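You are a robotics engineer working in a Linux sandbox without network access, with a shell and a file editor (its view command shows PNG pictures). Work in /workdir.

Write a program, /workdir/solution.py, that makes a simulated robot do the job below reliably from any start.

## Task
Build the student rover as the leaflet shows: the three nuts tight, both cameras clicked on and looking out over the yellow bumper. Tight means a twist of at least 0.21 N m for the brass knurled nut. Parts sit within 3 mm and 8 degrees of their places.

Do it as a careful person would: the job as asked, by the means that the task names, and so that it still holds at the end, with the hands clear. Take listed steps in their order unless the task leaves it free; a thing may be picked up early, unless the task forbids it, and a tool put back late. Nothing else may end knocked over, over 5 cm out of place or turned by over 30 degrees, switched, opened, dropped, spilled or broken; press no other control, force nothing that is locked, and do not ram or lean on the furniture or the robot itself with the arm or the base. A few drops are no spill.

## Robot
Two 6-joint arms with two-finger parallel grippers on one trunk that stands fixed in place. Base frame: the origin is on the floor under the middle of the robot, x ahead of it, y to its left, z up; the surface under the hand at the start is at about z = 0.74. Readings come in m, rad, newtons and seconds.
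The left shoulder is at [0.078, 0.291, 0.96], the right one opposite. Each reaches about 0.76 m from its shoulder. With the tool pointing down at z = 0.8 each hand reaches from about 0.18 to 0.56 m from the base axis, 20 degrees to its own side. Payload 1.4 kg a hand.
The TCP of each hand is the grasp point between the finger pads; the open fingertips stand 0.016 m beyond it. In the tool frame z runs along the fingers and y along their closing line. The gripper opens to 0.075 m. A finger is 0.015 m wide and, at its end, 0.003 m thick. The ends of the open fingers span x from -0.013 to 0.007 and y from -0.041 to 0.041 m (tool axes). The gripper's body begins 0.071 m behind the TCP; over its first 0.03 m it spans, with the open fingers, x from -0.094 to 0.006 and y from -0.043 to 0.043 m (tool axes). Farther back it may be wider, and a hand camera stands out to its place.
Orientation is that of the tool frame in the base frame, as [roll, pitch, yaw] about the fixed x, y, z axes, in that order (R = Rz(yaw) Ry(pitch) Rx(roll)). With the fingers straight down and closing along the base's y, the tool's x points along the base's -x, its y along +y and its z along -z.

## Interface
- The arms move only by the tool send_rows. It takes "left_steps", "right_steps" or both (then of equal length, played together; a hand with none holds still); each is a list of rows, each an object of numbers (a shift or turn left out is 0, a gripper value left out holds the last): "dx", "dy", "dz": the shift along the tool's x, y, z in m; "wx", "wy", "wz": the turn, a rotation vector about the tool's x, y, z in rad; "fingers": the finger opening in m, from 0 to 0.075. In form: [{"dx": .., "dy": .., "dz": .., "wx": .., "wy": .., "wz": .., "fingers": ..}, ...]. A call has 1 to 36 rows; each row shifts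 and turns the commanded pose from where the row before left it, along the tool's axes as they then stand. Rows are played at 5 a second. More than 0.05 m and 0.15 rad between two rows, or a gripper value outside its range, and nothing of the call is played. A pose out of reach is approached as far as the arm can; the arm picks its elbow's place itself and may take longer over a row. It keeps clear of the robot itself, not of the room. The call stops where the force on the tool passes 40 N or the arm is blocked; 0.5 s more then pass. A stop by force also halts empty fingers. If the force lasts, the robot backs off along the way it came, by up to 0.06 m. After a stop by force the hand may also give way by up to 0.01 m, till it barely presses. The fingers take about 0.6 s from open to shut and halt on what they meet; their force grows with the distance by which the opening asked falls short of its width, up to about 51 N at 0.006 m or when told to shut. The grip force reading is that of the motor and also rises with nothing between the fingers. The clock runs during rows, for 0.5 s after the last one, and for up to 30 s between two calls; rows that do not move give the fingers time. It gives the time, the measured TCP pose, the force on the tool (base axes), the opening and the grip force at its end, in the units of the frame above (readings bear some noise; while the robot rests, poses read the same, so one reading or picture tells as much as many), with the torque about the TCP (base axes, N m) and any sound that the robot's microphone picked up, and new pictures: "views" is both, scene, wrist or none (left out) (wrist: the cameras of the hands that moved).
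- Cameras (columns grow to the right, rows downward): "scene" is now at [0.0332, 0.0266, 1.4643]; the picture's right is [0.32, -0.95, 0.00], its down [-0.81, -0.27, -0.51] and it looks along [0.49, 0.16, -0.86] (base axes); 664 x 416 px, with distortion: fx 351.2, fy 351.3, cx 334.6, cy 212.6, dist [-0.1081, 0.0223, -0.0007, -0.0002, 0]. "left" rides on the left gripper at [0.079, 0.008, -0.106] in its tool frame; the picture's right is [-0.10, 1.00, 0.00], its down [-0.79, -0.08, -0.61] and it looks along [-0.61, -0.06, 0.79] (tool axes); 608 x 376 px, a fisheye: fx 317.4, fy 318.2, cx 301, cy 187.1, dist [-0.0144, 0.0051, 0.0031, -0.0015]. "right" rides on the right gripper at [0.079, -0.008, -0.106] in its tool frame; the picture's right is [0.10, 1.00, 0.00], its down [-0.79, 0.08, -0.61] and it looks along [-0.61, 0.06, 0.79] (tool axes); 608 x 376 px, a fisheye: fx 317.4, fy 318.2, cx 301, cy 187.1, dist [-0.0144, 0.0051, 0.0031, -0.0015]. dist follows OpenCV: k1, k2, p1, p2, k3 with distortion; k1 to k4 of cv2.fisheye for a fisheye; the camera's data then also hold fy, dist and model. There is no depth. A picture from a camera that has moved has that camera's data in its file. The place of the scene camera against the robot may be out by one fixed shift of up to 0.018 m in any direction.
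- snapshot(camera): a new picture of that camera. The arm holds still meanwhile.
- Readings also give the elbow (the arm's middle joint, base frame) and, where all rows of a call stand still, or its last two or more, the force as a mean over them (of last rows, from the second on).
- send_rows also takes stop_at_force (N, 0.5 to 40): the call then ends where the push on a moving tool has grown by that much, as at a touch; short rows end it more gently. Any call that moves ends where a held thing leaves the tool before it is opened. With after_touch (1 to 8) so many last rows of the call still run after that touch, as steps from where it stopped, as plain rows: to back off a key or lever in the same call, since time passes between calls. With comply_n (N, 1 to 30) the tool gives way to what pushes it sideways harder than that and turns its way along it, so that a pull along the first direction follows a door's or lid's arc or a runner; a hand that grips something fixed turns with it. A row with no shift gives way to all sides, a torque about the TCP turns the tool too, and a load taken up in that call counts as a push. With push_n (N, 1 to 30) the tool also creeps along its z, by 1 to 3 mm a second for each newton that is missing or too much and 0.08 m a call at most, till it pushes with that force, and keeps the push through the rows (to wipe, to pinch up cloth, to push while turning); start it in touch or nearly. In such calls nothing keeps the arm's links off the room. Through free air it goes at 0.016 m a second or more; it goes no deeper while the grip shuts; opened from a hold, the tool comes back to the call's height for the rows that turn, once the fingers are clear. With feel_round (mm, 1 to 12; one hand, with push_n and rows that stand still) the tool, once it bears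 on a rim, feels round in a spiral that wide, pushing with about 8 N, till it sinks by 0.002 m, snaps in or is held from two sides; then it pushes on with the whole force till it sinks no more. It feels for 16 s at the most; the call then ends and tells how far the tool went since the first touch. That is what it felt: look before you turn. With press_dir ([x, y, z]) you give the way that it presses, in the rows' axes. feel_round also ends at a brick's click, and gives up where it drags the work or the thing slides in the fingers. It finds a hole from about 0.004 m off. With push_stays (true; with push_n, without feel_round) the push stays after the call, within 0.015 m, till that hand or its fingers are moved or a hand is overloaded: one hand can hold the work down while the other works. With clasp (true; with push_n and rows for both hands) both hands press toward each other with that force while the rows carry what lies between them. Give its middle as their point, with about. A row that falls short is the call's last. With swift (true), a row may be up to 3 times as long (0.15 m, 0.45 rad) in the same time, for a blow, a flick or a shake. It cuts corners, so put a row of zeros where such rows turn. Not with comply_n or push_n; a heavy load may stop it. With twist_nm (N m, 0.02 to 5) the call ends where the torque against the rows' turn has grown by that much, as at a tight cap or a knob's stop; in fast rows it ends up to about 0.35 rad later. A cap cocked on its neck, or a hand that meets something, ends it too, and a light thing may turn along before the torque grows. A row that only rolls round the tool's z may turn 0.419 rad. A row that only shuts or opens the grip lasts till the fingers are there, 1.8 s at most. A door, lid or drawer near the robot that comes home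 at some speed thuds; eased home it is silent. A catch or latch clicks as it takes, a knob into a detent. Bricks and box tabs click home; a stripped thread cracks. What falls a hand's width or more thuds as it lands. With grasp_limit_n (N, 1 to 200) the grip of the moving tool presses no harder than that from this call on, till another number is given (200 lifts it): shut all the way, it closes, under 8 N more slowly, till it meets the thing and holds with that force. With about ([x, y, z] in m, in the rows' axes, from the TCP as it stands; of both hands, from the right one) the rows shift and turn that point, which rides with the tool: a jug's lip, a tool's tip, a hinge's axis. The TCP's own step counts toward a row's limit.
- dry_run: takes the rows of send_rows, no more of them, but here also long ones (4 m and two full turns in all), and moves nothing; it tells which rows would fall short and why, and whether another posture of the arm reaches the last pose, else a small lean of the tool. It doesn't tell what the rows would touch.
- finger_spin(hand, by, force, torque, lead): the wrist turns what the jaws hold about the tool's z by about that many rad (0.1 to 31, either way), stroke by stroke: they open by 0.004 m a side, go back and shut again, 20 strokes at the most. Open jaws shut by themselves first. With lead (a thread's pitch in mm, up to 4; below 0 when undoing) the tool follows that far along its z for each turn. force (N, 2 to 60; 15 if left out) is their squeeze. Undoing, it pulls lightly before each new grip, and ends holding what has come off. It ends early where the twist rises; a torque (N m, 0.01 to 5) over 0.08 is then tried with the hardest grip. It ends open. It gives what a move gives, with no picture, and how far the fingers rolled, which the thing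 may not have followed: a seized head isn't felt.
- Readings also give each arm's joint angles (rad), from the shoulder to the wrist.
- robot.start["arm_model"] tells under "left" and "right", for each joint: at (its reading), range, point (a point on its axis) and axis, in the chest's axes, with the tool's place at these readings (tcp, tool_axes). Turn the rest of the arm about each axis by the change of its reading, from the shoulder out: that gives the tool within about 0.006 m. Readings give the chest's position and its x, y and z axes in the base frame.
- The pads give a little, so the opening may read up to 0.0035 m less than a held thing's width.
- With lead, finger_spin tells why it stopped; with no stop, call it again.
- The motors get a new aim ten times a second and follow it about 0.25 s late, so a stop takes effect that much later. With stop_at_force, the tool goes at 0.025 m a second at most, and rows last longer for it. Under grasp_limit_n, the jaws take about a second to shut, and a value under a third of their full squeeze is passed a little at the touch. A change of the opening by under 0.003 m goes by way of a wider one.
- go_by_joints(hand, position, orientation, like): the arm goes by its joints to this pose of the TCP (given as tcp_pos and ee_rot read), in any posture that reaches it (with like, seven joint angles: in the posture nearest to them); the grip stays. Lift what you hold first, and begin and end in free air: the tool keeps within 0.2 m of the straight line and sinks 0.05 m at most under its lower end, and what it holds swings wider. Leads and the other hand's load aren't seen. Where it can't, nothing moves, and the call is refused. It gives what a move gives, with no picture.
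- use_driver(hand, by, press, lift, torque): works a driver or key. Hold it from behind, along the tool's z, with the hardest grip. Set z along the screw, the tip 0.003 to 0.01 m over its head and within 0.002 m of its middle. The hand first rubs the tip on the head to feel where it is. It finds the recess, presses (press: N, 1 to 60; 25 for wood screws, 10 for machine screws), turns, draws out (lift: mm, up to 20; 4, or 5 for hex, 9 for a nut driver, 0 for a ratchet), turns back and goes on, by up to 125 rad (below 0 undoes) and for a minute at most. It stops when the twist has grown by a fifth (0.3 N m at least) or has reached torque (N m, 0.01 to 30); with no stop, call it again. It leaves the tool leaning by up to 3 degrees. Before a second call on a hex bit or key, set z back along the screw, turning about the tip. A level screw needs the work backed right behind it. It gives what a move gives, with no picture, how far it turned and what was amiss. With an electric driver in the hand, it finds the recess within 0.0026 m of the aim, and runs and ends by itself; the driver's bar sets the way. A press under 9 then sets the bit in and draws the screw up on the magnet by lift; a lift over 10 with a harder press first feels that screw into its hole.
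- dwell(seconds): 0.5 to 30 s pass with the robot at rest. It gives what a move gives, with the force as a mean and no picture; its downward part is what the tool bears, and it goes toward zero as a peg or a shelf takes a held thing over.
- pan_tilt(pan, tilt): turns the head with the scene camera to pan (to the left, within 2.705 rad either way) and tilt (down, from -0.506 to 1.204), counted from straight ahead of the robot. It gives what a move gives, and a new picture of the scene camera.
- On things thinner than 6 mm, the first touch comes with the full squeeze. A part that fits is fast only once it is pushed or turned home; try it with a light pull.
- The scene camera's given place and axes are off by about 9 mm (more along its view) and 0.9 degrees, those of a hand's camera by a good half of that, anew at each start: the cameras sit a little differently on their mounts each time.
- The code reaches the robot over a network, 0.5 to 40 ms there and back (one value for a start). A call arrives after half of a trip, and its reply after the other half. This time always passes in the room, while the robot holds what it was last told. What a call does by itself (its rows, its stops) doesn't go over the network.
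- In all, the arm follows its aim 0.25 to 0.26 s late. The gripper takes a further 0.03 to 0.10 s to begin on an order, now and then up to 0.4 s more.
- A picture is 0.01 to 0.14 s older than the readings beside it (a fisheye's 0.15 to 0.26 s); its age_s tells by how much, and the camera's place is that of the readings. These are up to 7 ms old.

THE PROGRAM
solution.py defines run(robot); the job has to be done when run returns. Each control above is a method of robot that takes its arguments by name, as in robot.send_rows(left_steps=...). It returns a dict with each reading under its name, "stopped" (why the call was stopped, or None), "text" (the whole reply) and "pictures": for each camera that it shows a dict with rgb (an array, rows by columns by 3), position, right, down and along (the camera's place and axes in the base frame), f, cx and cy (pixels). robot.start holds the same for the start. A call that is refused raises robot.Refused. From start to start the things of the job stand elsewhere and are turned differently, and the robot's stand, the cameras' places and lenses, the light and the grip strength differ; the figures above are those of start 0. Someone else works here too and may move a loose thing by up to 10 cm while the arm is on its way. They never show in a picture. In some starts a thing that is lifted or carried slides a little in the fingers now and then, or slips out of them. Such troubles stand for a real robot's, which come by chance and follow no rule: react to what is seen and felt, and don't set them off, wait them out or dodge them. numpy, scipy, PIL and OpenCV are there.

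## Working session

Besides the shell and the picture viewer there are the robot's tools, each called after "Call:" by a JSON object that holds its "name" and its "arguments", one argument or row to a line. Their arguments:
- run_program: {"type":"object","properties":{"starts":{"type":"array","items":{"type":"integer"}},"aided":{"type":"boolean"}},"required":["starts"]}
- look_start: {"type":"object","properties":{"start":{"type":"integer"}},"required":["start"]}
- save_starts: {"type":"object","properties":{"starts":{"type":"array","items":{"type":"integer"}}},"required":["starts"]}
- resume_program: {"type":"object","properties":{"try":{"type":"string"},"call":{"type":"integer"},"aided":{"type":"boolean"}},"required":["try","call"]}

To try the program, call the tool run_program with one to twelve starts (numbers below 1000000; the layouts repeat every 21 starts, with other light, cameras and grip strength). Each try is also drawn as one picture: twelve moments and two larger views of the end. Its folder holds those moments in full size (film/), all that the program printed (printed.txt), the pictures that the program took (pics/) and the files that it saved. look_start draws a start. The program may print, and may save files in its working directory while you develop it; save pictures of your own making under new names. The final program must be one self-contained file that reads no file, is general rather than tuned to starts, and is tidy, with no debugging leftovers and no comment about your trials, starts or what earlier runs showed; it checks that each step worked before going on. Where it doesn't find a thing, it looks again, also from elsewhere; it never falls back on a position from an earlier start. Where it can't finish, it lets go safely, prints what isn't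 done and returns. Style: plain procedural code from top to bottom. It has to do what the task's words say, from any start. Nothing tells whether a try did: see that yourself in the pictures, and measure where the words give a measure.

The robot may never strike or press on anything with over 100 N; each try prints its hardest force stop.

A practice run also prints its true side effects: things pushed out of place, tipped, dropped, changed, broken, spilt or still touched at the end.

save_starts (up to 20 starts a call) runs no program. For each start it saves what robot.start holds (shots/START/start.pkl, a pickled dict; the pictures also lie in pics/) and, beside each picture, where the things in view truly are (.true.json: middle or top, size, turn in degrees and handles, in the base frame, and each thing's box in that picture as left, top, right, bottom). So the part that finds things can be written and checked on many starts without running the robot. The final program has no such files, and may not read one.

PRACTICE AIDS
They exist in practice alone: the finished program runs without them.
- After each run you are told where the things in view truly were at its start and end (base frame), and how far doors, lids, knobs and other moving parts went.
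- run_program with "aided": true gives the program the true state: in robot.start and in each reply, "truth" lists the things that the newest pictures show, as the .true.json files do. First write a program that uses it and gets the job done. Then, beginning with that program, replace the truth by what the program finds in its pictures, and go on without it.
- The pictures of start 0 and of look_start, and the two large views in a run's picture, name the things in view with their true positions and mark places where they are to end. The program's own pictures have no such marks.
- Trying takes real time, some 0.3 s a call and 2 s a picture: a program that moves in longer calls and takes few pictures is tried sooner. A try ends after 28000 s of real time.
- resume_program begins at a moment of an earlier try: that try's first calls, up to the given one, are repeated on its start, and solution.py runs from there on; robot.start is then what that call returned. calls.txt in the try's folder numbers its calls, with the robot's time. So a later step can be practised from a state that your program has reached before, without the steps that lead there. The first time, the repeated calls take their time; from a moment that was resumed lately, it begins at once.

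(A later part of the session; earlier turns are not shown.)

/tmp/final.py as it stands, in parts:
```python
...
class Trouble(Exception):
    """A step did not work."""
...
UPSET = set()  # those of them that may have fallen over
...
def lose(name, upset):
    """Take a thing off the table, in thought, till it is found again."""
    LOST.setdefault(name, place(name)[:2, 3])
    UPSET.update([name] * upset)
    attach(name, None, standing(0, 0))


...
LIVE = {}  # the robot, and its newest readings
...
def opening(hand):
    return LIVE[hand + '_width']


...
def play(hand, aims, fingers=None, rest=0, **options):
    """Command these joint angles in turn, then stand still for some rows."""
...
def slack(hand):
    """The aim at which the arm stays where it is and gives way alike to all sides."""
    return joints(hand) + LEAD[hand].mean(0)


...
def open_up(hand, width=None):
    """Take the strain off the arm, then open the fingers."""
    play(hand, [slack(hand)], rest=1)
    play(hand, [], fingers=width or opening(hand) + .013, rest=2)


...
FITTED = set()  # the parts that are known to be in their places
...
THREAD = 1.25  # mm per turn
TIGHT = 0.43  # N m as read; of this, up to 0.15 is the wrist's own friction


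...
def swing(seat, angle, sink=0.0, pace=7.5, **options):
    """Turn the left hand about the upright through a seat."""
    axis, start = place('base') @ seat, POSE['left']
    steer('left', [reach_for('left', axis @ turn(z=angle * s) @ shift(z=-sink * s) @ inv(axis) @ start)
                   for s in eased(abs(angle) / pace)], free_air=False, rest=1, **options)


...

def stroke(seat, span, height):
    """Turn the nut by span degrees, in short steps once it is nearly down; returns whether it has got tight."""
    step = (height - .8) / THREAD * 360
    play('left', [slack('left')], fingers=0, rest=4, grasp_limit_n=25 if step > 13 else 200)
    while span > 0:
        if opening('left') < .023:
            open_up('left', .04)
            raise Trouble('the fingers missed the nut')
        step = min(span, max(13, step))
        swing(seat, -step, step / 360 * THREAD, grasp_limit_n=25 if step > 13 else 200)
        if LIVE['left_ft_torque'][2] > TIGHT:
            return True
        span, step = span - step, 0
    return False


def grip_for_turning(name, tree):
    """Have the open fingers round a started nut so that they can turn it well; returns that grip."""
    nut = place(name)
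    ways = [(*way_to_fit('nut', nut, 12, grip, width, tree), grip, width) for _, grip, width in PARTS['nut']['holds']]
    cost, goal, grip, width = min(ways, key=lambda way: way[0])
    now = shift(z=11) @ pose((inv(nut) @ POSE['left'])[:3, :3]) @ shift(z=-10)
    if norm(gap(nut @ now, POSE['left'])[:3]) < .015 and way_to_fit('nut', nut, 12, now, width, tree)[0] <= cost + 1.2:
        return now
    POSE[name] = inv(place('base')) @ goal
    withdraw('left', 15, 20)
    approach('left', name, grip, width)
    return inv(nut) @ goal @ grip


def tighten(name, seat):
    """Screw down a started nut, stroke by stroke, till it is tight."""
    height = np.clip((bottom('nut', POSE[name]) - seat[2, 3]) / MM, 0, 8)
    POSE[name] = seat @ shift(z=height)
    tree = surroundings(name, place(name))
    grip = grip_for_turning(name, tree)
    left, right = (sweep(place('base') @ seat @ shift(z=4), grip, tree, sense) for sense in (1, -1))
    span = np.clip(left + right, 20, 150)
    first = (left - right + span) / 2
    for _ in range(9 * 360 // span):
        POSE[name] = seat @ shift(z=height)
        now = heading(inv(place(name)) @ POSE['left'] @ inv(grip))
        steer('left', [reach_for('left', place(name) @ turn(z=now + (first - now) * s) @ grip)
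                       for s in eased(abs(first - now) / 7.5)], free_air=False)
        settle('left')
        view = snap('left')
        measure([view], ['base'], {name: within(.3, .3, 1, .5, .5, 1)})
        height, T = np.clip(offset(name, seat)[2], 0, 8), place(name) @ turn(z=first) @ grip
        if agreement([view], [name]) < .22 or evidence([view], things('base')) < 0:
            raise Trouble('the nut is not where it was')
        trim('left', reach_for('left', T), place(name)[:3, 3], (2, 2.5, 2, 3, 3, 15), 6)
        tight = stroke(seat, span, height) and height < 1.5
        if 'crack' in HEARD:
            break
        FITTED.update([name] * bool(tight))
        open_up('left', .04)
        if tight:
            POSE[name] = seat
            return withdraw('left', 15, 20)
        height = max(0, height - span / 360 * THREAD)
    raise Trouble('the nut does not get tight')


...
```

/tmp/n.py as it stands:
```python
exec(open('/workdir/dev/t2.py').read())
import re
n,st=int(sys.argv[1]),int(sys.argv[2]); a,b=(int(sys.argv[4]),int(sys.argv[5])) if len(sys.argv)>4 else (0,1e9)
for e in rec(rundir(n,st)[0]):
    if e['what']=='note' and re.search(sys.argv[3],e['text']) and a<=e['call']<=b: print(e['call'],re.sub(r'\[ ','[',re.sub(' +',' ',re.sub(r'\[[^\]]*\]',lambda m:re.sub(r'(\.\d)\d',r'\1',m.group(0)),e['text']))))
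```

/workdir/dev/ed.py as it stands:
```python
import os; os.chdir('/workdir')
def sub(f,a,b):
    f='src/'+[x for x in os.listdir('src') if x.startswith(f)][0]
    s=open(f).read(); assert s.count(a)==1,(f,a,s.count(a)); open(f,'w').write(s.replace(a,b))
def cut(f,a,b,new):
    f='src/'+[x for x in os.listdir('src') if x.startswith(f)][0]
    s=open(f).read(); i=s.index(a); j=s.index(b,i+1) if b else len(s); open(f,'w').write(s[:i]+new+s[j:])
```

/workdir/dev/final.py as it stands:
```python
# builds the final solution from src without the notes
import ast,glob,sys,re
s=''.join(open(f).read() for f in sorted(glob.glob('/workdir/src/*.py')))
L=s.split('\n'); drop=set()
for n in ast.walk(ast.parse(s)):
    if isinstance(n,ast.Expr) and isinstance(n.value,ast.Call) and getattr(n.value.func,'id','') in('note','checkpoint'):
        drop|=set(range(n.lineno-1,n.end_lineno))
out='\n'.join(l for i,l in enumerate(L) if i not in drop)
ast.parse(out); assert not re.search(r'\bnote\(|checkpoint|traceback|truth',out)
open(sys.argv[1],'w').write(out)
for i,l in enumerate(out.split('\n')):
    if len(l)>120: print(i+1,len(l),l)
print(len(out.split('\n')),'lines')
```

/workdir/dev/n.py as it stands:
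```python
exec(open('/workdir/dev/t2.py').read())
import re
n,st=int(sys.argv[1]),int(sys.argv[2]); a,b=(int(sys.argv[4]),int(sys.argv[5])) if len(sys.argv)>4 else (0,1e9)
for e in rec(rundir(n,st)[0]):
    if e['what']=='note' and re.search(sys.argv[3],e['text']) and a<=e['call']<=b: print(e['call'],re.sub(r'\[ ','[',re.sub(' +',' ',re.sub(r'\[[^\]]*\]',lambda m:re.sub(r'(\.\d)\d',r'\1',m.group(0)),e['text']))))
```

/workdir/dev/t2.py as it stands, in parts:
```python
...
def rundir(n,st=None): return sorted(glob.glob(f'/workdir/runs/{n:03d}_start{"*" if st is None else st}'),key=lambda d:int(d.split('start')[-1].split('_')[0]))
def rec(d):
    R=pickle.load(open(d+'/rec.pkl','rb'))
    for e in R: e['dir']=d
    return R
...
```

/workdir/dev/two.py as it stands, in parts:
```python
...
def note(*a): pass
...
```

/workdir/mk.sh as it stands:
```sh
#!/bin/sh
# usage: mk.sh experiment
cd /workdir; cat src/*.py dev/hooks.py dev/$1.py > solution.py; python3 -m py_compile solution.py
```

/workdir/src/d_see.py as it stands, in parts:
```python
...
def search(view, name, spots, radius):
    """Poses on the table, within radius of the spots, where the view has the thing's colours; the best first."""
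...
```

View /workdir/runs/030_start182/film.png

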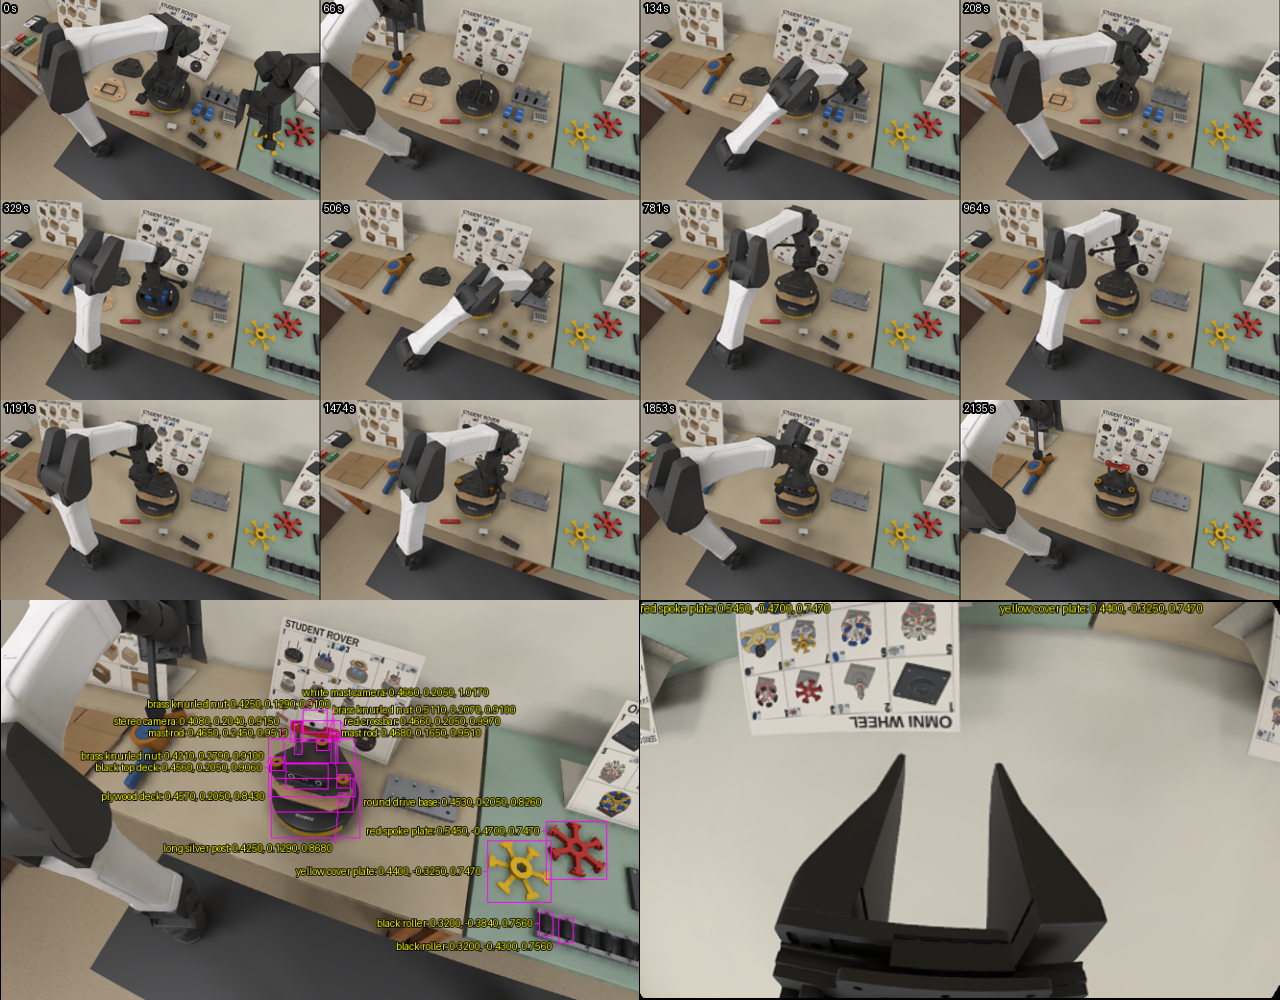

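```bash
cd /workdir && python3 dev/n.py 29 167 'TROUBLE|stroke|end|turning' 1020 1100 | cut -c1-160; cat > /tmp/h.py <<'EOF'
import sys; sys.argv[0]='n.py'
exec(open('/workdir/dev/t2.py').read())
for e in rec(rundir(29,167)[0]):
    if 1030<=e['call']<=1090:
        tr=e.get('truth') or []
        n=[(t['centre'],t['yaw'],t['foot_top_z']) for t in tr if 'nut' in t['name'] and t['centre'][1]<.15]
        if n: print(e['call'],n)
        if e['what']=='call' and e['call'] in(1054,1055,1056): print(e['call'],e['opts'],e['reply']['left_ft_torque'],e['reply']['left_width'],e['reply']['left_gripper_force'],e['reply']['stopped'])
EOF
python3 /tmp/h.py; ls runs/030_start182/pics | grep scene;  ls runs/030_start186/pics | grep scene
```

```text
1023 stroke 150 [0.0 -0.0 3.1] 0.66 0.76 [-0.9 -0.4 1.5 -0.3 4.2 -3.2]
1025 end 150 0.08 22.4 26.9 [6.7, -2.9, 1.0]
1030 stroke 150 [0.0 -0.0 2.6] 0.65 0.75 [-2.1 -0.9 2.1 -1.8 3.8 -3.6]
1033 end 150 0.09 22.7 26.9 [6.1, -2.9, -0.7]
1038 stroke 150 [0.0 -0.0 2.0] 0.63 0.74 [-0.5 -0.5 1.1 -1.4 2.7 -3.8 ]
1040 end 150 0.06 22.7 26.5 [7.8, -2.7, 0.7]
1045 stroke 150 [0.0 -0.0 1.5] 0.64 0.74 [-1.6 -0.4 2.0 -4.2 3.2 0.0]
1048 end 150 0.37 22.0 26.9 [9.2, -3.6, 2.1]
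1053 stroke 150 [0.0 0. 1.2] 0.65 0.75 [-0.8 -0.3 1.4 -0.0 1.0 0.5]
1055 TROUBLE nut#2 the left arm stopped: stopped in row 18 (left hand): the held thing left the tool; the commanded pose is now the measured one ['tighten', 'st
1065 turning 0.68 2.55 10.0 50.54
1077 stroke 150 [0.0 -0.2 1.2] 0.67 0.68 [-2.1 -4.5 3.8 -13.5 15. -12.7]
1081 end 126 0.3 23.0 26.9 [7.9, -4.2, 2.3]
1082 end 13 0.67 55.6 26.5 [-4.3, 1.8, -4.9]
1030 [([0.46, 0.127, 0.911], -135.0, [0.903, 0.919])]
1038 [([0.46, 0.127, 0.911], 75.0, [0.903, 0.919])]
1045 [([0.46, 0.127, 0.91], -76.0, [0.902, 0.918])]
1053 [([0.46, 0.127, 0.91], 170.0, [0.902, 0.918])]
1054 {'grasp_limit_n': 25} [-0.05, 0.05, 0.02] 0.0269 22.2 None
1055 {'grasp_limit_n': 25} [-0.05, 0.05, -0.04] 0.0 0.5 stopped in row 18 (left hand): the held thing left the tool; the commanded pose is now the measured one
1056 {} [-0.06, -0.08, -0.02] 0.0 44.6 None
1065 [([0.46, 0.127, 0.91], 170.0, [0.902, 0.918])]
1069 [([0.46, 0.127, 0.91], 170.0, [0.902, 0.918])]
1071 [([0.46, 0.127, 0.91], 170.0, [0.902, 0.918])]
1077 [([0.46, 0.127, 0.91], 170.0, [0.902, 0.918])]
1090 [([0.46, 0.127, 0.91], 161.0, [0.902, 0.918])]
000_scene.json
000_scene.png
010_scene.json
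010_scene.png
042_scene.json
042_scene.png
043_scene.json
043_scene.png
1094_scene.json
1094_scene.png
1120_scene.json
1120_scene.png
1160_scene.json
1160_scene.png
000_scene.json
000_scene.png
010_scene.json
010_scene.png
042_scene.json
042_scene.png
043_scene.json
043_scene.png
1192_scene.json
1192_scene.png
```

```bash
cd /workdir && cat > dev/nh.py <<'EOF'
import sys; sys.argv[0]='n.py'
exec(open('/workdir/dev/t2.py').read())
import re
free=[];last=[]
for r in map(int,sys.argv[1:]):
  for d in rundir(r):
    o=[];S=[]
    for e in rec(d):
        if e['what']!='note': continue
        t=e['text']
        if t.startswith('stroke'): S.append([float(re.search(r'\[(.*?)\]',t).group(1).split()[2]),[]])
        elif t.startswith('end ') : S[-1][1].append((float(t.split()[1]),float(t.split()[2])))
        elif t.startswith('CHECK put nut'):
            left=0;b=[]
            for h,st in S[::-1]:
                for a,q in st[::-1]:
                    if left>200: free.append(q)
                    left+=a
                b.append(h-left/360*1.25)
            Q=[q for h,st in S for a,q in st]; last.append(Q[-1])
            o.append('%.1f/%.1f(%d) %s'%(S[-1][0],np.median(b[:4]),len(S),' '.join('%.2f'%q for q in Q[-3:])));S=[]
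    print(d[-3:],' | '.join(o))
print(np.percentile(free,[1,50,95,99,99.8,100]),np.percentile(last,[0,10,50,90,100]))
EOF
python3 dev/nh.py 27 28 29
```

```text
133 0.3/-0.0(15) 0.25 0.39 0.61 | 0.8/0.4(14) 0.24 0.43 0.62 | 1.1/0.6(14) 0.20 0.33 0.52
134 0.4/0.1(17) 0.21 0.34 0.52 | 0.4/-0.1(14) 0.18 0.30 0.52 | 0.9/0.4(14) 0.20 0.33 0.56
135 0.7/0.3(17) 0.33 0.38 0.57 | 1.0/0.5(14) 0.23 0.37 0.62 | 1.2/0.8(14) 0.11 0.30 0.53
136 0.3/0.2(17) 0.24 0.37 0.57 | 0.6/0.0(14) 0.17 0.24 0.49 | 0.5/0.4(15) 0.28 0.38 0.57
137 0.5/0.5(15) 0.35 0.33 0.60 | 0.5/-0.2(14) 0.21 0.39 0.54 | 0.7/0.2(14) 0.23 0.34 0.60
138 0.3/0.0(17) 0.19 0.33 0.51 | 0.2/-0.2(14) 0.21 0.30 0.50 | 0.6/0.2(14) 0.22 0.39 0.59
139 0.2/-0.1(20) 0.26 0.22 0.53 | -0.1/-0.1(15) 0.33 0.41 0.65 | 0.3/0.2(15) 0.27 0.29 0.51
140 0.3/0.2(15) 0.33 0.40 0.62 | -0.1/-0.5(14) 0.18 0.31 0.53 | 0.4/-0.1(14) 0.22 0.30 0.52
141 0.5/0.0(15) 0.16 0.31 0.45 | 0.3/-0.2(14) 0.19 0.30 0.50 | 0.4/-0.1(14) 0.21 0.42 0.49
142 1.1/0.4(14) 0.23 0.42 0.47 | 1.0/0.5(14) 0.25 0.42 0.61 | 1.1/0.6(14) 0.16 0.30 0.50
112 0.3/-0.0(15) 0.32 0.41 0.64 | 0.5/0.0(14) 0.18 0.31 0.53 | 0.9/0.3(14) 0.17 0.28 0.51
113 
114 0.4/0.3(17) 0.19 0.33 0.52 | 0.5/0.1(14) 0.17 0.32 0.55 | 0.4/0.4(15) 0.28 0.30 0.53
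115 
118 0.1/-0.1(20) 0.23 0.39 0.64 | 0.5/-0.0(14) 0.16 0.30 0.45 | 0.8/0.3(14) 0.25 0.41 0.51
119 0.3/0.3(15) 0.32 0.36 0.62 | 0.3/-0.3(14) 0.21 0.34 0.45 | 0.7/0.2(14) 0.16 0.28 0.47
121 0.6/0.0(29) 0.18 0.34 0.52
134 
139 0.2/-0.1(20) 0.21 0.33 0.47 | -0.0/-0.2(15) 0.22 0.32 0.54 | 0.2/-0.1(15) 0.29 0.42 0.55
143 
164 0.5/0.5(15) 0.30 0.42 0.64 | 0.8/0.2(14) 0.22 0.39 0.47 | 0.9/0.4(14) 0.18 0.26 0.47
165 0.5/0.5(15) 0.18 0.33 0.46 | 0.7/0.2(14) 0.22 0.35 0.46 | 1.0/0.5(14) 0.24 0.38 0.59
166 0.5/0.2(18) 0.27 0.42 0.71 | 0.7/0.2(14) 0.20 0.37 0.54 | 0.9/0.7(15) 0.21 0.32 0.64
167 0.9/0.8(16) 0.14 0.31 0.50 | 1.3/0.7(14) 0.10 0.08 0.46
168 0.7/0.4(16) 0.14 0.29 0.51 | 1.0/0.4(14) 0.22 0.32 0.51 | 1.4/0.8(14) 0.07 0.07 0.49
169 0.5/0.2(16) 0.20 0.30 0.47 | 1.1/0.5(14) 0.20 0.34 0.51 | 1.2/0.7(14) 0.19 0.37 0.59
170 0.3/-0.1(18) 0.27 0.40 0.63 | 0.3/-0.3(14) 0.22 0.35 0.58 | 0.3/0.2(15) 0.24 0.40 0.68
171 0.4/0.3(15) 0.22 0.36 0.58 | 0.4/-0.2(14) 0.21 0.25 0.49 | 0.5/0.3(15) 0.23 0.33 0.56
172 0.2/0.0(20) 0.19 0.34 0.48 | 0.4/-0.1(14) 0.28 0.43 0.48 | 0.7/0.2(14) 0.17 0.36 0.44
173 0.7/0.6(15) 0.15 0.25 0.48 | 1.2/0.7(14) 0.26 0.39 0.53 | 0.9/0.7(15) 0.37 0.33 0.60
174 0.3/0.2(16) 0.13 0.31 0.47 | 0.6/0.0(14) 0.18 0.39 0.45 | 0.7/0.2(14) 0.13 0.27 0.45
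175 0.4/0.2(15) 0.27 0.42 0.64 | 0.4/-0.1(14) 0.17 0.25 0.45 | 0.7/0.1(14) 0.22 0.42 0.46
[0.04 0.09 0.13 0.15 0.25 0.53] [0.44 0.46 0.52 0.63 0.71]
```

```bash
cd /workdir && cat > /tmp/e11.py <<'EOF'
exec(open('/workdir/dev/ed.py').read())
cut('h','def stroke(','def grip_for_turning','''def nut_torque():
    return LIVE['left_ft_torque'][2]


def stroke(seat, span, height):
    """Turn the nut by span degrees, or till it is tight. As it comes down, the steps shorten and the grip hardens."""
    play('left', [slack('left')], fingers=0, rest=4, grasp_limit_n=25 if height > .85 else 200)
    while span > 0:
        if opening('left') < .023:
            open_up('left', .04)
            raise Trouble('the fingers missed the nut')
        step, squeeze = (max(38, (height - 2.2) / THREAD * 360), 25) if height > .85 else (13, 200)
        step = min(step, span)
        swing(seat, -step, step / 360 * THREAD, grasp_limit_n=squeeze)
        note('end', round(step), nut_torque(), LIVE['left_gripper_force'], opening('left') * 1e3, LIVE['left_contact_force'])
        if nut_torque() > TIGHT:
            return
        span, height = span - step, 0 if nut_torque() > SNUG else height - step / 360 * THREAD


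''')
sub('h',"""TIGHT = 0.43  # N m as read; of this, up to 0.15 is the wrist's own friction
""","""SNUG, TIGHT = 0.2, 0.43  # N m as read; of this, up to 0.15 is the wrist's own friction
""")
sub('h',"    first = (left - right + span) / 2\n","    first, snug = (left - right + span) / 2, False\n")
sub('h',"""        tight = stroke(seat, span, height) and height < 1.5
""","""        stroke(seat, span, 0 if snug and height < 2.5 else height)
        snug, tight = nut_torque() > SNUG, nut_torque() > TIGHT and height < 2.5
""")
sub('h',"        FITTED.update([name] * bool(tight))\n","        if tight:\n            FITTED.add(name)\n")
sub('d',"    UPSET.update([name] * upset)\n","    if upset:\n        UPSET.add(name)\n")
EOF
python3 /tmp/e11.py; python3 dev/final.py /tmp/final.py; ./mk.sh x1
```

```text
1991 lines
```

Call:
{"name": "run_program", "arguments": {
  "starts": [182,186,188,189,190,191,192,193,194,195,196,197],
  "aided": true
}}

```text
start 182: the program ran to its end; ended at 1965 s after 1323 calls; force stops 0; side effects: none; picture: runs/031_start182/film.png
truly, at the start (base frame, m): round drive base middle [0.453, 0.205, 0.826], turned -88.0 degrees; blue battery pack middle [0.439, 0.038, 0.755], turned -95.0 degrees; blue battery pack middle [0.438, -0.02, 0.755], turned -91.0 degrees; short black post middle [0.534, 0.02, 0.774], turned -90.0 degrees; long silver post middle [0.586, 0.02, 0.782], turned -90.0 degrees; short black post middle [0.534, -0.03, 0.774], turned -90.0 degrees; long silver post middle [0.586, -0.03, 0.782], turned -90.0 degrees; short black post middle [0.534, -0.08, 0.774], turned -90.0 degrees; long silver post middle [0.586, -0.08, 0.782], turned -90.0 degrees; plywood deck middle [0.361, 0.514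, 0.748], turned -83.0 degrees; mini computer middle [0.46, -0.12, 0.754], turned -82.0 degrees; black top deck middle [0.54, 0.503, 0.75], turned -82.0 degrees; mast rod middle [0.534, -0.13, 0.789], turned -90.0 degrees; mast rod middle [0.586, -0.13, 0.789], turned -90.0 degrees; red crossbar middle [0.295, 0.29, 0.751], turned -71.0 degrees; brass knurled nut middle [0.37, 0.032, 0.748], turned -171.0 degrees
truly, at the end (base frame, m): round drive base middle [0.453, 0.205, 0.826], turned -88.0 degrees; long silver post middle [0.425, 0.129, 0.868], turned -69.0 degrees; plywood deck middle [0.457, 0.205, 0.843], turned -88.0 degrees; black top deck middle [0.456, 0.205, 0.906], turned -89.0 degrees; mast rod middle [0.468, 0.165, 0.951], turned -68.0 degrees; mast rod middle [0.465, 0.245, 0.951], turned -59.0 degrees; red crossbar middle [0.467, 0.205, 0.997], turned -88.0 degrees; brass knurled nut middle [0.511, 0.207, 0.91], turned -164.0 degrees; brass knurled nut middle [0.421, 0.279, 0.91], turned -163.0 degrees; brass knurled nut middle [0.425, 0.129, 0.91], turned -157.0 degrees; stereo camera middle [0.408, 0.204, 0.915], turned -88.0 degrees; white mast camera middle [0.467, 0.205, 1.017], turned -88.0 degrees; yellow cover plate middle [0.44, -0.325, 0.747], turned -90.0 degrees; black roller middle [0.32, -0.384, 0.756], turned -90.0 degrees; black roller middle [0.32, -0.43, 0.756], turned -90.0 degrees; red spoke plate middle [0.545, -0.47, 0.747], turned -90.0 degrees
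top deck: the left arm stopped: stopped in row 11 (left hand): the held thing left the tool; the commanded pose is now the measured one
The rover is built.

start 186: the program ran to its end; ended at 1850 s after 1286 calls; force stops 0; side effects: none; picture: runs/031_start186/film.png
truly, at the start (base frame, m): round drive base middle [0.481, 0.209, 0.826], turned -93.0 degrees; blue battery pack middle [0.461, 0.043, 0.755], turned -87.0 degrees; blue battery pack middle [0.44, -0.015, 0.755], turned -93.0 degrees; short black post middle [0.534, 0.02, 0.774], turned -90.0 degrees; long silver post middle [0.586, 0.02, 0.782], turned -90.0 degrees; short black post middle [0.534, -0.03, 0.774], turned -90.0 degrees; long silver post middle [0.586, -0.03, 0.782], turned -90.0 degrees; short black post middle [0.534, -0.08, 0.774], turned -90.0 degrees; long silver post middle [0.586, -0.08, 0.782], turned -90.0 degrees; plywood deck middle [0.341, 0.463, 0.748], turned -94.0 degrees; mini computer middle [0.458, -0.123, 0.754], turned -112.0 degrees; black top deck middle [0.531, 0.455, 0.75], turned -82.0 degrees; mast rod middle [0.534, -0.13, 0.789], turned -90.0 degrees; mast rod middle [0.586, -0.13, 0.789], turned -90.0 degrees; red crossbar middle [0.32, 0.278, 0.751], turned -110.0 degrees; brass knurled nut middle [0.377, 0.041, 0.748], turned 174.0 degrees
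truly, at the end (base frame, m): round drive base middle [0.481, 0.209, 0.826], turned -94.0 degrees; short black post middle [0.446, 0.136, 0.815], turned -74.0 degrees; long silver post middle [0.446, 0.136, 0.868], turned -84.0 degrees; plywood deck middle [0.484, 0.209, 0.843], turned -94.0 degrees; black top deck middle [0.484, 0.209, 0.906], turned -94.0 degrees; mast rod middle [0.492, 0.168, 0.951], turned -64.0 degrees; mast rod middle [0.497, 0.248, 0.951], turned -53.0 degrees; red crossbar middle [0.495, 0.208, 0.997], turned -94.0 degrees; brass knurled nut middle [0.539, 0.206, 0.91], turned 179.0 degrees; brass knurled nut middle [0.455, 0.286, 0.91], turned -174.0 degrees; brass knurled nut middle [0.446, 0.136, 0.91], turned -178.0 degrees; stereo camera middle [0.436, 0.212, 0.915], turned -93.0 degrees; white mast camera middle [0.495, 0.208, 1.017], turned -93.0 degrees; yellow cover plate middle [0.44, -0.325, 0.747], turned -90.0 degrees; black roller middle [0.32, -0.384, 0.756], turned -90.0 degrees; red spoke plate middle [0.545, -0.47, 0.747], turned -90.0 degrees
The rover is built.

start 188: the program ran to its end; ended at 1972 s after 1392 calls; force stops 0; side effects: none; picture: runs/031_start188/film.png
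truly, at the start (base frame, m): round drive base middle [0.484, 0.204, 0.826], turned -85.0 degrees; blue battery pack middle [0.431, 0.036, 0.755], turned -86.0 degrees; blue battery pack middle [0.454, -0.037, 0.755], turned -92.0 degrees; short black post middle [0.534, 0.02, 0.774], turned -90.0 degrees; long silver post middle [0.586, 0.02, 0.782], turned -90.0 degrees; short black post middle [0.534, -0.03, 0.774], turned -90.0 degrees; long silver post middle [0.586, -0.03, 0.782], turned -90.0 degrees; short black post middle [0.534, -0.08, 0.774], turned -90.0 degrees; long silver post middle [0.586, -0.08, 0.782], turned -90.0 degrees; plywood deck middle [0.351, 0.463, 0.748], turned -99.0 degrees; mini computer middle [0.446, -0.151, 0.754], turned -85.0 degrees; black top deck middle [0.529, 0.475, 0.75], turned -87.0 degrees; mast rod middle [0.534, -0.13, 0.789], turned -90.0 degrees; mast rod middle [0.586, -0.13, 0.789], turned -90.0 degrees; red crossbar middle [0.317, 0.256, 0.751], turned -73.0 degrees; brass knurled nut middle [0.333, 0.068, 0.748], turned 175.0 degrees
truly, at the end (base frame, m): round drive base middle [0.484, 0.205, 0.826], turned -85.0 degrees; long silver post middle [0.448, 0.277, 0.868], turned -56.0 degrees; short black post middle [0.461, 0.127, 0.815], turned -75.0 degrees; long silver post middle [0.46, 0.127, 0.868], turned -76.0 degrees; plywood deck middle [0.488, 0.206, 0.843], turned -85.0 degrees; black top deck middle [0.487, 0.205, 0.906], turned -85.0 degrees; mast rod middle [0.501, 0.166, 0.951], turned -66.0 degrees; mast rod middle [0.494, 0.246, 0.951], turned -55.0 degrees; red crossbar middle [0.498, 0.207, 0.997], turned -85.0 degrees; brass knurled nut middle [0.46, 0.127, 0.91], turned 168.0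 degrees; brass knurled nut middle [0.542, 0.209, 0.91], turned 174.0 degrees; brass knurled nut middle [0.448, 0.277, 0.91], turned -131.0 degrees; stereo camera middle [0.439, 0.201, 0.915], turned -85.0 degrees; white mast camera middle [0.498, 0.207, 1.017], turned -86.0 degrees; black roller middle [0.32, -0.384, 0.756], turned -90.0 degrees; black roller middle [0.32, -0.43, 0.756], turned -90.0 degrees
white camera: the left arm stopped: out of reach
The rover is built.

start 189: the program ran to its end; ended at 1926 s after 1349 calls; force stops 0; side effects: none; picture: runs/031_start189/film.png
truly, at the start (base frame, m): round drive base middle [0.482, 0.208, 0.826], turned -79.0 degrees; blue battery pack middle [0.465, 0.041, 0.755], turned -93.0 degrees; blue battery pack middle [0.438, -0.038, 0.755], turned -93.0 degrees; short black post middle [0.534, 0.02, 0.774], turned -90.0 degrees; long silver post middle [0.586, 0.02, 0.782], turned -90.0 degrees; short black post middle [0.534, -0.03, 0.774], turned -90.0 degrees; long silver post middle [0.586, -0.03, 0.782], turned -90.0 degrees; short black post middle [0.534, -0.08, 0.774], turned -90.0 degrees; long silver post middle [0.586, -0.08, 0.782], turned -90.0 degrees; plywood deck middle [0.345, 0.503, 0.748], turned -95.0 degrees; mini computer middle [0.453, -0.135, 0.754], turned -92.0 degrees; black top deck middle [0.541, 0.499, 0.75], turned -104.0 degrees; mast rod middle [0.534, -0.13, 0.789], turned -90.0 degrees; mast rod middle [0.586, -0.13, 0.789], turned -90.0 degrees; red crossbar middle [0.293, 0.306, 0.751], turned -94.0 degrees; brass knurled nut middle [0.307, 0.05, 0.748], turned -177.0 degrees
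truly, at the end (base frame, m): round drive base middle [0.482, 0.208, 0.826], turned -79.0 degrees; long silver post middle [0.438, 0.276, 0.868], turned -59.0 degrees; long silver post middle [0.466, 0.129, 0.868], turned -79.0 degrees; plywood deck middle [0.486, 0.208, 0.843], turned -80.0 degrees; black top deck middle [0.486, 0.209, 0.906], turned -80.0 degrees; mast rod middle [0.503, 0.171, 0.951], turned -58.0 degrees; mast rod middle [0.489, 0.25, 0.951], turned -49.0 degrees; red crossbar middle [0.496, 0.21, 0.997], turned -79.0 degrees; brass knurled nut middle [0.467, 0.129, 0.91], turned -141.0 degrees; brass knurled nut middle [0.438, 0.276, 0.91], turned -149.0 degrees; brass knurled nut middle [0.539, 0.219, 0.91], turned -149.0 degrees; stereo camera middle [0.439, 0.2, 0.915], turned -80.0 degrees; white mast camera middle [0.496, 0.21, 1.017], turned -79.0 degrees; yellow cover plate middle [0.44, -0.325, 0.747], turned -90.0 degrees; black roller middle [0.32, -0.384, 0.756], turned -90.0 degrees; black roller middle [0.32, -0.43, 0.756], turned -90.0 degrees
The rover is built.

start 190: the program ran to its end; ended at 2001 s after 1418 calls; force stops 0; side effects: none; picture: runs/031_start190/film.png
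truly, at the start (base frame, m): round drive base middle [0.499, 0.238, 0.826], turned -87.0 degrees; blue battery pack middle [0.451, 0.031, 0.755], turned -91.0 degrees; blue battery pack middle [0.542, 0.081, 0.755], turned -78.0 degrees; short black post middle [0.534, 0.02, 0.774], turned -90.0 degrees; long silver post middle [0.586, 0.02, 0.782], turned -90.0 degrees; short black post middle [0.534, -0.03, 0.774], turned -90.0 degrees; long silver post middle [0.586, -0.03, 0.782], turned -90.0 degrees; short black post middle [0.534, -0.08, 0.774], turned -90.0 degrees; long silver post middle [0.586, -0.08, 0.782], turned -90.0 degrees; plywood deck middle [0.351, 0.496, 0.748], turned -88.0 degrees; mini computer middle [0.459, -0.131, 0.754], turned -63.0 degrees; black top deck middle [0.53, 0.476, 0.75], turned -87.0 degrees; mast rod middle [0.534, -0.13, 0.789], turned -90.0 degrees; mast rod middle [0.586, -0.13, 0.789], turned -90.0 degrees; red crossbar middle [0.332, 0.287, 0.751], turned -64.0 degrees; brass knurled nut middle [0.351, 0.065, 0.748], turned -171.0 degrees
truly, at the end (base frame, m): round drive base middle [0.499, 0.238, 0.826], turned -87.0 degrees; long silver post middle [0.472, 0.161, 0.868], turned -77.0 degrees; plywood deck middle [0.504, 0.238, 0.843], turned -87.0 degrees; black top deck middle [0.504, 0.238, 0.906], turned -87.0 degrees; mast rod middle [0.516, 0.199, 0.951], turned -57.0 degrees; mast rod middle [0.512, 0.279, 0.951], turned -48.0 degrees; red crossbar middle [0.514, 0.239, 0.997], turned -87.0 degrees; brass knurled nut middle [0.465, 0.311, 0.91], turned -161.0 degrees; brass knurled nut middle [0.557, 0.24, 0.91], turned 168.0 degrees; brass knurled nut middle [0.472, 0.161, 0.91], turned -160.0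 degrees; stereo camera middle [0.456, 0.236, 0.915], turned -88.0 degrees; white mast camera middle [0.514, 0.239, 1.017], turned -87.0 degrees; yellow cover plate middle [0.44, -0.325, 0.747], turned -90.0 degrees; red spoke plate middle [0.545, -0.47, 0.747], turned -90.0 degrees; black roller middle [0.32, -0.384, 0.756], turned -90.0 degrees; black roller middle [0.32, -0.43, 0.756], turned -90.0 degrees
The rover is built.

start 191: the program ran to its end; ended at 2015 s after 1406 calls; force stops 0; side effects: none; picture: runs/031_start191/film.png
truly, at the start (base frame, m): round drive base middle [0.488, 0.23, 0.826], turned -80.0 degrees; blue battery pack middle [0.458, 0.058, 0.755], turned -88.0 degrees; blue battery pack middle [0.457, -0.011, 0.755], turned -82.0 degrees; short black post middle [0.534, 0.02, 0.774], turned -90.0 degrees; long silver post middle [0.586, 0.02, 0.782], turned -90.0 degrees; short black post middle [0.534, -0.03, 0.774], turned -90.0 degrees; long silver post middle [0.586, -0.03, 0.782], turned -90.0 degrees; short black post middle [0.534, -0.08, 0.774], turned -90.0 degrees; long silver post middle [0.586, -0.08, 0.782], turned -90.0 degrees; plywood deck middle [0.367, 0.511, 0.748], turned -94.0 degrees; mini computer middle [0.421, -0.145, 0.754], turned -101.0 degrees; black top deck middle [0.533, 0.494, 0.75], turned -87.0 degrees; mast rod middle [0.534, -0.13, 0.789], turned -90.0 degrees; mast rod middle [0.586, -0.13, 0.789], turned -90.0 degrees; red crossbar middle [0.296, 0.245, 0.751], turned -111.0 degrees; brass knurled nut middle [0.362, 0.032, 0.748], turned 179.0 degrees
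truly, at the end (base frame, m): round drive base middle [0.488, 0.23, 0.826], turned -80.0 degrees; long silver post middle [0.471, 0.15, 0.868], turned -71.0 degrees; plywood deck middle [0.492, 0.231, 0.843], turned -80.0 degrees; black top deck middle [0.492, 0.23, 0.906], turned -80.0 degrees; mast rod middle [0.509, 0.192, 0.951], turned -60.0 degrees; mast rod middle [0.496, 0.272, 0.951], turned -49.0 degrees; red crossbar middle [0.503, 0.232, 0.997], turned -80.0 degrees; brass knurled nut middle [0.471, 0.151, 0.91], turned 178.0 degrees; brass knurled nut middle [0.545, 0.24, 0.91], turned -164.0 degrees; brass knurled nut middle [0.445, 0.298, 0.91], turned -110.0 degrees; stereo camera middle [0.445, 0.222, 0.915], turned -80.0 degrees; white mast camera middle [0.503, 0.232, 1.017], turned -80.0 degrees; yellow cover plate middle [0.44, -0.325, 0.747], turned -90.0 degrees; black roller middle [0.32, -0.384, 0.756], turned -90.0 degrees; black roller middle [0.32, -0.43, 0.756], turned -90.0 degrees; red spoke plate middle [0.545, -0.47, 0.747], turned -90.0 degrees
The rover is built.

start 192: the program ran to its end; ended at 2008 s after 1369 calls; force stops 0; side effects: none; picture: runs/031_start192/film.png
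truly, at the start (base frame, m): round drive base middle [0.483, 0.229, 0.826], turned -98.0 degrees; blue battery pack middle [0.462, 0.056, 0.755], turned -105.0 degrees; blue battery pack middle [0.441, -0.004, 0.755], turned -91.0 degrees; short black post middle [0.534, 0.02, 0.774], turned -90.0 degrees; long silver post middle [0.586, 0.02, 0.782], turned -90.0 degrees; short black post middle [0.534, -0.03, 0.774], turned -90.0 degrees; long silver post middle [0.586, -0.03, 0.782], turned -90.0 degrees; short black post middle [0.534, -0.08, 0.774], turned -90.0 degrees; long silver post middle [0.586, -0.08, 0.782], turned -90.0 degrees; plywood deck middle [0.354, 0.489, 0.748], turned -88.0 degrees; mini computer middle [0.462, -0.101, 0.754], turned -84.0 degrees; black top deck middle [0.539, 0.475, 0.75], turned -90.0 degrees; mast rod middle [0.534, -0.13, 0.789], turned -90.0 degrees; mast rod middle [0.586, -0.13, 0.789], turned -90.0 degrees; red crossbar middle [0.299, 0.262, 0.751], turned -70.0 degrees; brass knurled nut middle [0.383, 0.068, 0.748], turned 159.0 degrees
truly, at the end (base frame, m): round drive base middle [0.483, 0.229, 0.826], turned -98.0 degrees; long silver post middle [0.444, 0.159, 0.868], turned -67.0 degrees; plywood deck middle [0.487, 0.229, 0.843], turned -98.0 degrees; black top deck middle [0.488, 0.228, 0.906], turned -98.0 degrees; mast rod middle [0.493, 0.188, 0.951], turned -68.0 degrees; mast rod middle [0.503, 0.267, 0.951], turned -58.0 degrees; red crossbar middle [0.498, 0.227, 0.997], turned -98.0 degrees; brass knurled nut middle [0.541, 0.221, 0.91], turned 170.0 degrees; brass knurled nut middle [0.443, 0.159, 0.91], turned -165.0 degrees; brass knurled nut middle [0.464, 0.308, 0.91], turned -137.0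 degrees; stereo camera middle [0.44, 0.235, 0.915], turned -97.0 degrees; white mast camera middle [0.498, 0.227, 1.017], turned -98.0 degrees; yellow cover plate middle [0.44, -0.325, 0.747], turned -90.0 degrees; black roller middle [0.32, -0.384, 0.756], turned -90.0 degrees; black roller middle [0.32, -0.43, 0.756], turned -90.0 degrees; red spoke plate middle [0.545, -0.47, 0.747], turned -90.0 degrees
black camera: the black camera is not where it was
The rover is built.

start 193: the program ran to its end; ended at 1863 s after 1277 calls; force stops 0; side effects: none; picture: runs/031_start193/film.png
truly, at the start (base frame, m): round drive base middle [0.485, 0.219, 0.826], turned -97.0 degrees; blue battery pack middle [0.462, 0.04, 0.755], turned -97.0 degrees; blue battery pack middle [0.433, -0.018, 0.755], turned -91.0 degrees; short black post middle [0.534, 0.02, 0.774], turned -90.0 degrees; long silver post middle [0.586, 0.02, 0.782], turned -90.0 degrees; short black post middle [0.534, -0.03, 0.774], turned -90.0 degrees; long silver post middle [0.586, -0.03, 0.782], turned -90.0 degrees; short black post middle [0.534, -0.08, 0.774], turned -90.0 degrees; long silver post middle [0.586, -0.08, 0.782], turned -90.0 degrees; plywood deck middle [0.339, 0.501, 0.748], turned -93.0 degrees; mini computer middle [0.454, -0.101, 0.754], turned -84.0 degrees; black top deck middle [0.538, 0.455, 0.75], turned -88.0 degrees; mast rod middle [0.534, -0.13, 0.789], turned -90.0 degrees; mast rod middle [0.586, -0.13, 0.789], turned -90.0 degrees; red crossbar middle [0.306, 0.251, 0.751], turned -79.0 degrees; brass knurled nut middle [0.353, 0.043, 0.748], turned 166.0 degrees
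truly, at the end (base frame, m): round drive base middle [0.485, 0.219, 0.826], turned -97.0 degrees; long silver post middle [0.446, 0.148, 0.868], turned -78.0 degrees; plywood deck middle [0.489, 0.218, 0.843], turned -97.0 degrees; black top deck middle [0.489, 0.218, 0.906], turned -97.0 degrees; mast rod middle [0.494, 0.177, 0.951], turned -67.0 degrees; mast rod middle [0.504, 0.257, 0.951], turned -57.0 degrees; red crossbar middle [0.499, 0.217, 0.997], turned -97.0 degrees; brass knurled nut middle [0.464, 0.297, 0.91], turned -164.0 degrees; brass knurled nut middle [0.446, 0.148, 0.91], turned -172.0 degrees; brass knurled nut middle [0.543, 0.212, 0.91], turned -167.0 degrees; stereo camera middle [0.441, 0.224, 0.915], turned -97.0 degrees; white mast camera middle [0.499, 0.217, 1.017], turned -97.0 degrees; yellow cover plate middle [0.44, -0.325, 0.747], turned -90.0 degrees; black roller middle [0.32, -0.384, 0.756], turned -90.0 degrees; black roller middle [0.32, -0.43, 0.756], turned -90.0 degrees; black roller middle [0.32, -0.476, 0.756], turned -90.0 degrees
The rover is built.

start 194: the program ran to its end; ended at 1983 s after 1305 calls; force stops 0; side effects: none; picture: runs/031_start194/film.png
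truly, at the start (base frame, m): round drive base middle [0.479, 0.215, 0.826], turned -73.0 degrees; blue battery pack middle [0.434, 0.045, 0.755], turned -89.0 degrees; blue battery pack middle [0.452, -0.027, 0.755], turned -97.0 degrees; short black post middle [0.534, 0.02, 0.774], turned -90.0 degrees; long silver post middle [0.586, 0.02, 0.782], turned -90.0 degrees; short black post middle [0.534, -0.03, 0.774], turned -90.0 degrees; long silver post middle [0.586, -0.03, 0.782], turned -90.0 degrees; short black post middle [0.534, -0.08, 0.774], turned -90.0 degrees; long silver post middle [0.586, -0.08, 0.782], turned -90.0 degrees; plywood deck middle [0.335, 0.472, 0.748], turned -91.0 degrees; mini computer middle [0.469, -0.119, 0.754], turned -93.0 degrees; black top deck middle [0.532, 0.483, 0.75], turned -90.0 degrees; mast rod middle [0.534, -0.13, 0.789], turned -90.0 degrees; mast rod middle [0.586, -0.13, 0.789], turned -90.0 degrees; red crossbar middle [0.306, 0.224, 0.751], turned -92.0 degrees; brass knurled nut middle [0.356, 0.044, 0.748], turned -145.0 degrees
truly, at the end (base frame, m): round drive base middle [0.48, 0.215, 0.826], turned -73.0 degrees; long silver post middle [0.429, 0.279, 0.868], turned -55.0 degrees; long silver post middle [0.472, 0.135, 0.868], turned -73.0 degrees; plywood deck middle [0.483, 0.217, 0.843], turned -73.0 degrees; black top deck middle [0.483, 0.217, 0.906], turned -73.0 degrees; mast rod middle [0.504, 0.182, 0.951], turned -64.0 degrees; mast rod middle [0.481, 0.258, 0.951], turned -53.0 degrees; red crossbar middle [0.493, 0.22, 0.997], turned -73.0 degrees; brass knurled nut middle [0.429, 0.279, 0.91], turned -127.0 degrees; brass knurled nut middle [0.472, 0.135, 0.91], turned 157.0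 degrees; brass knurled nut middle [0.535, 0.232, 0.91], turned -168.0 degrees; stereo camera middle [0.437, 0.203, 0.915], turned -74.0 degrees; white mast camera middle [0.493, 0.22, 1.017], turned -73.0 degrees; yellow cover plate middle [0.44, -0.325, 0.747], turned -90.0 degrees; black roller middle [0.32, -0.384, 0.756], turned -90.0 degrees; red spoke plate middle [0.545, -0.47, 0.747], turned -90.0 degrees
battery: the battery is not where it was
The rover is built.

start 195: the program ran to its end; ended at 1821 s after 1223 calls; force stops 0; side effects: none; picture: runs/031_start195/film.png
truly, at the start (base frame, m): round drive base middle [0.476, 0.236, 0.826], turned -91.0 degrees; blue battery pack middle [0.515, 0.091, 0.755], turned -89.0 degrees; blue battery pack middle [0.435, 0.034, 0.755], turned -80.0 degrees; short black post middle [0.534, 0.02, 0.774], turned -90.0 degrees; long silver post middle [0.586, 0.02, 0.782], turned -90.0 degrees; short black post middle [0.534, -0.03, 0.774], turned -90.0 degrees; long silver post middle [0.586, -0.03, 0.782], turned -90.0 degrees; short black post middle [0.534, -0.08, 0.774], turned -90.0 degrees; long silver post middle [0.586, -0.08, 0.782], turned -90.0 degrees; plywood deck middle [0.35, 0.472, 0.748], turned -95.0 degrees; mini computer middle [0.455, -0.118, 0.754], turned -80.0 degrees; black top deck middle [0.536, 0.475, 0.75], turned -81.0 degrees; mast rod middle [0.534, -0.13, 0.789], turned -90.0 degrees; mast rod middle [0.586, -0.13, 0.789], turned -90.0 degrees; red crossbar middle [0.298, 0.261, 0.751], turned -87.0 degrees; brass knurled nut middle [0.343, 0.062, 0.748], turned 163.0 degrees
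truly, at the end (base frame, m): round drive base middle [0.476, 0.236, 0.826], turned -91.0 degrees; long silver post middle [0.446, 0.161, 0.868], turned -71.0 degrees; plywood deck middle [0.479, 0.236, 0.843], turned -91.0 degrees; black top deck middle [0.48, 0.235, 0.906], turned -91.0 degrees; mast rod middle [0.49, 0.195, 0.951], turned -62.0 degrees; mast rod middle [0.491, 0.275, 0.951], turned -50.0 degrees; red crossbar middle [0.491, 0.235, 0.997], turned -91.0 degrees; brass knurled nut middle [0.445, 0.161, 0.91], turned 163.0 degrees; brass knurled nut middle [0.447, 0.311, 0.91], turned -140.0 degrees; brass knurled nut middle [0.534, 0.235, 0.91], turned -155.0 degrees; stereo camera middle [0.432, 0.236, 0.915], turned -90.0 degrees; white mast camera middle [0.491, 0.235, 1.017], turned -90.0 degrees; yellow cover plate middle [0.44, -0.325, 0.747], turned -90.0 degrees; black roller middle [0.32, -0.384, 0.756], turned -90.0 degrees; black roller middle [0.32, -0.43, 0.756], turned -90.0 degrees; red spoke plate middle [0.545, -0.47, 0.747], turned -90.0 degrees
The rover is built.

start 196: the program ran to its end; ended at 1938 s after 1333 calls; force stops 0; side effects: none; picture: runs/031_start196/film.png
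truly, at the start (base frame, m): round drive base middle [0.461, 0.235, 0.826], turned -85.0 degrees; blue battery pack middle [0.432, 0.068, 0.755], turned -96.0 degrees; blue battery pack middle [0.456, -0.027, 0.755], turned -104.0 degrees; short black post middle [0.534, 0.02, 0.774], turned -90.0 degrees; long silver post middle [0.586, 0.02, 0.782], turned -90.0 degrees; short black post middle [0.534, -0.03, 0.774], turned -90.0 degrees; long silver post middle [0.586, -0.03, 0.782], turned -90.0 degrees; short black post middle [0.534, -0.08, 0.774], turned -90.0 degrees; long silver post middle [0.586, -0.08, 0.782], turned -90.0 degrees; plywood deck middle [0.363, 0.497, 0.748], turned -84.0 degrees; mini computer middle [0.467, -0.135, 0.754], turned -95.0 degrees; black top deck middle [0.546, 0.476, 0.75], turned -79.0 degrees; mast rod middle [0.534, -0.13, 0.789], turned -90.0 degrees; mast rod middle [0.586, -0.13, 0.789], turned -90.0 degrees; red crossbar middle [0.297, 0.291, 0.751], turned -107.0 degrees; brass knurled nut middle [0.339, 0.069, 0.748], turned 161.0 degrees
truly, at the end (base frame, m): round drive base middle [0.461, 0.235, 0.826], turned -85.0 degrees; long silver post middle [0.425, 0.308, 0.868], turned -55.0 degrees; short black post middle [0.437, 0.158, 0.815], turned -75.0 degrees; long silver post middle [0.438, 0.158, 0.868], turned -75.0 degrees; plywood deck middle [0.464, 0.236, 0.843], turned -85.0 degrees; black top deck middle [0.465, 0.235, 0.906], turned -85.0 degrees; mast rod middle [0.479, 0.196, 0.951], turned -65.0 degrees; mast rod middle [0.471, 0.276, 0.951], turned -55.0 degrees; red crossbar middle [0.475, 0.236, 0.997], turned -85.0 degrees; brass knurled nut middle [0.438, 0.158, 0.91], turned 161.0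 degrees; brass knurled nut middle [0.424, 0.308, 0.91], turned -140.0 degrees; brass knurled nut middle [0.519, 0.241, 0.91], turned -173.0 degrees; stereo camera middle [0.417, 0.231, 0.915], turned -85.0 degrees; white mast camera middle [0.475, 0.236, 1.017], turned -85.0 degrees; yellow cover plate middle [0.44, -0.325, 0.747], turned -90.0 degrees; black roller middle [0.32, -0.384, 0.756], turned -90.0 degrees
The rover is built.

start 197: the program ran to its end; ended at 2024 s after 1444 calls; force stops 0; side effects: none; picture: runs/031_start197/film.png
truly, at the start (base frame, m): round drive base middle [0.494, 0.189, 0.826], turned -90.0 degrees; blue battery pack middle [0.45, 0.045, 0.755], turned -90.0 degrees; blue battery pack middle [0.459, -0.026, 0.755], turned -104.0 degrees; short black post middle [0.534, 0.02, 0.774], turned -90.0 degrees; long silver post middle [0.586, 0.02, 0.782], turned -90.0 degrees; short black post middle [0.534, -0.03, 0.774], turned -90.0 degrees; long silver post middle [0.586, -0.03, 0.782], turned -90.0 degrees; short black post middle [0.534, -0.08, 0.774], turned -90.0 degrees; long silver post middle [0.586, -0.08, 0.782], turned -90.0 degrees; plywood deck middle [0.355, 0.476, 0.748], turned -83.0 degrees; mini computer middle [0.452, -0.153, 0.754], turned -90.0 degrees; black top deck middle [0.527, 0.473, 0.75], turned -88.0 degrees; mast rod middle [0.534, -0.13, 0.789], turned -90.0 degrees; mast rod middle [0.586, -0.13, 0.789], turned -90.0 degrees; red crossbar middle [0.318, 0.278, 0.751], turned -65.0 degrees; brass knurled nut middle [0.297, 0.059, 0.748], turned 163.0 degrees
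truly, at the end (base frame, m): round drive base middle [0.494, 0.19, 0.826], turned -90.0 degrees; long silver post middle [0.463, 0.115, 0.868], turned -70.0 degrees; plywood deck middle [0.498, 0.19, 0.843], turned -90.0 degrees; black top deck middle [0.498, 0.19, 0.906], turned -90.0 degrees; mast rod middle [0.508, 0.15, 0.951], turned -70.0 degrees; mast rod middle [0.509, 0.23, 0.951], turned -60.0 degrees; red crossbar middle [0.508, 0.19, 0.997], turned -91.0 degrees; brass knurled nut middle [0.463, 0.115, 0.91], turned 160.0 degrees; brass knurled nut middle [0.465, 0.265, 0.91], turned -153.0 degrees; brass knurled nut middle [0.552, 0.189, 0.91], turned -144.0 degrees; stereo camera middle [0.45, 0.191, 0.915], turned -90.0 degrees; white mast camera middle [0.508, 0.19, 1.017], turned -91.0 degrees; yellow cover plate middle [0.44, -0.325, 0.747], turned -90.0 degrees; black roller middle [0.32, -0.384, 0.756], turned -90.0 degrees; black roller middle [0.32, -0.43, 0.756], turned -90.0 degrees; black roller middle [0.32, -0.476, 0.756], turned -90.0 degrees
The rover is built.
```

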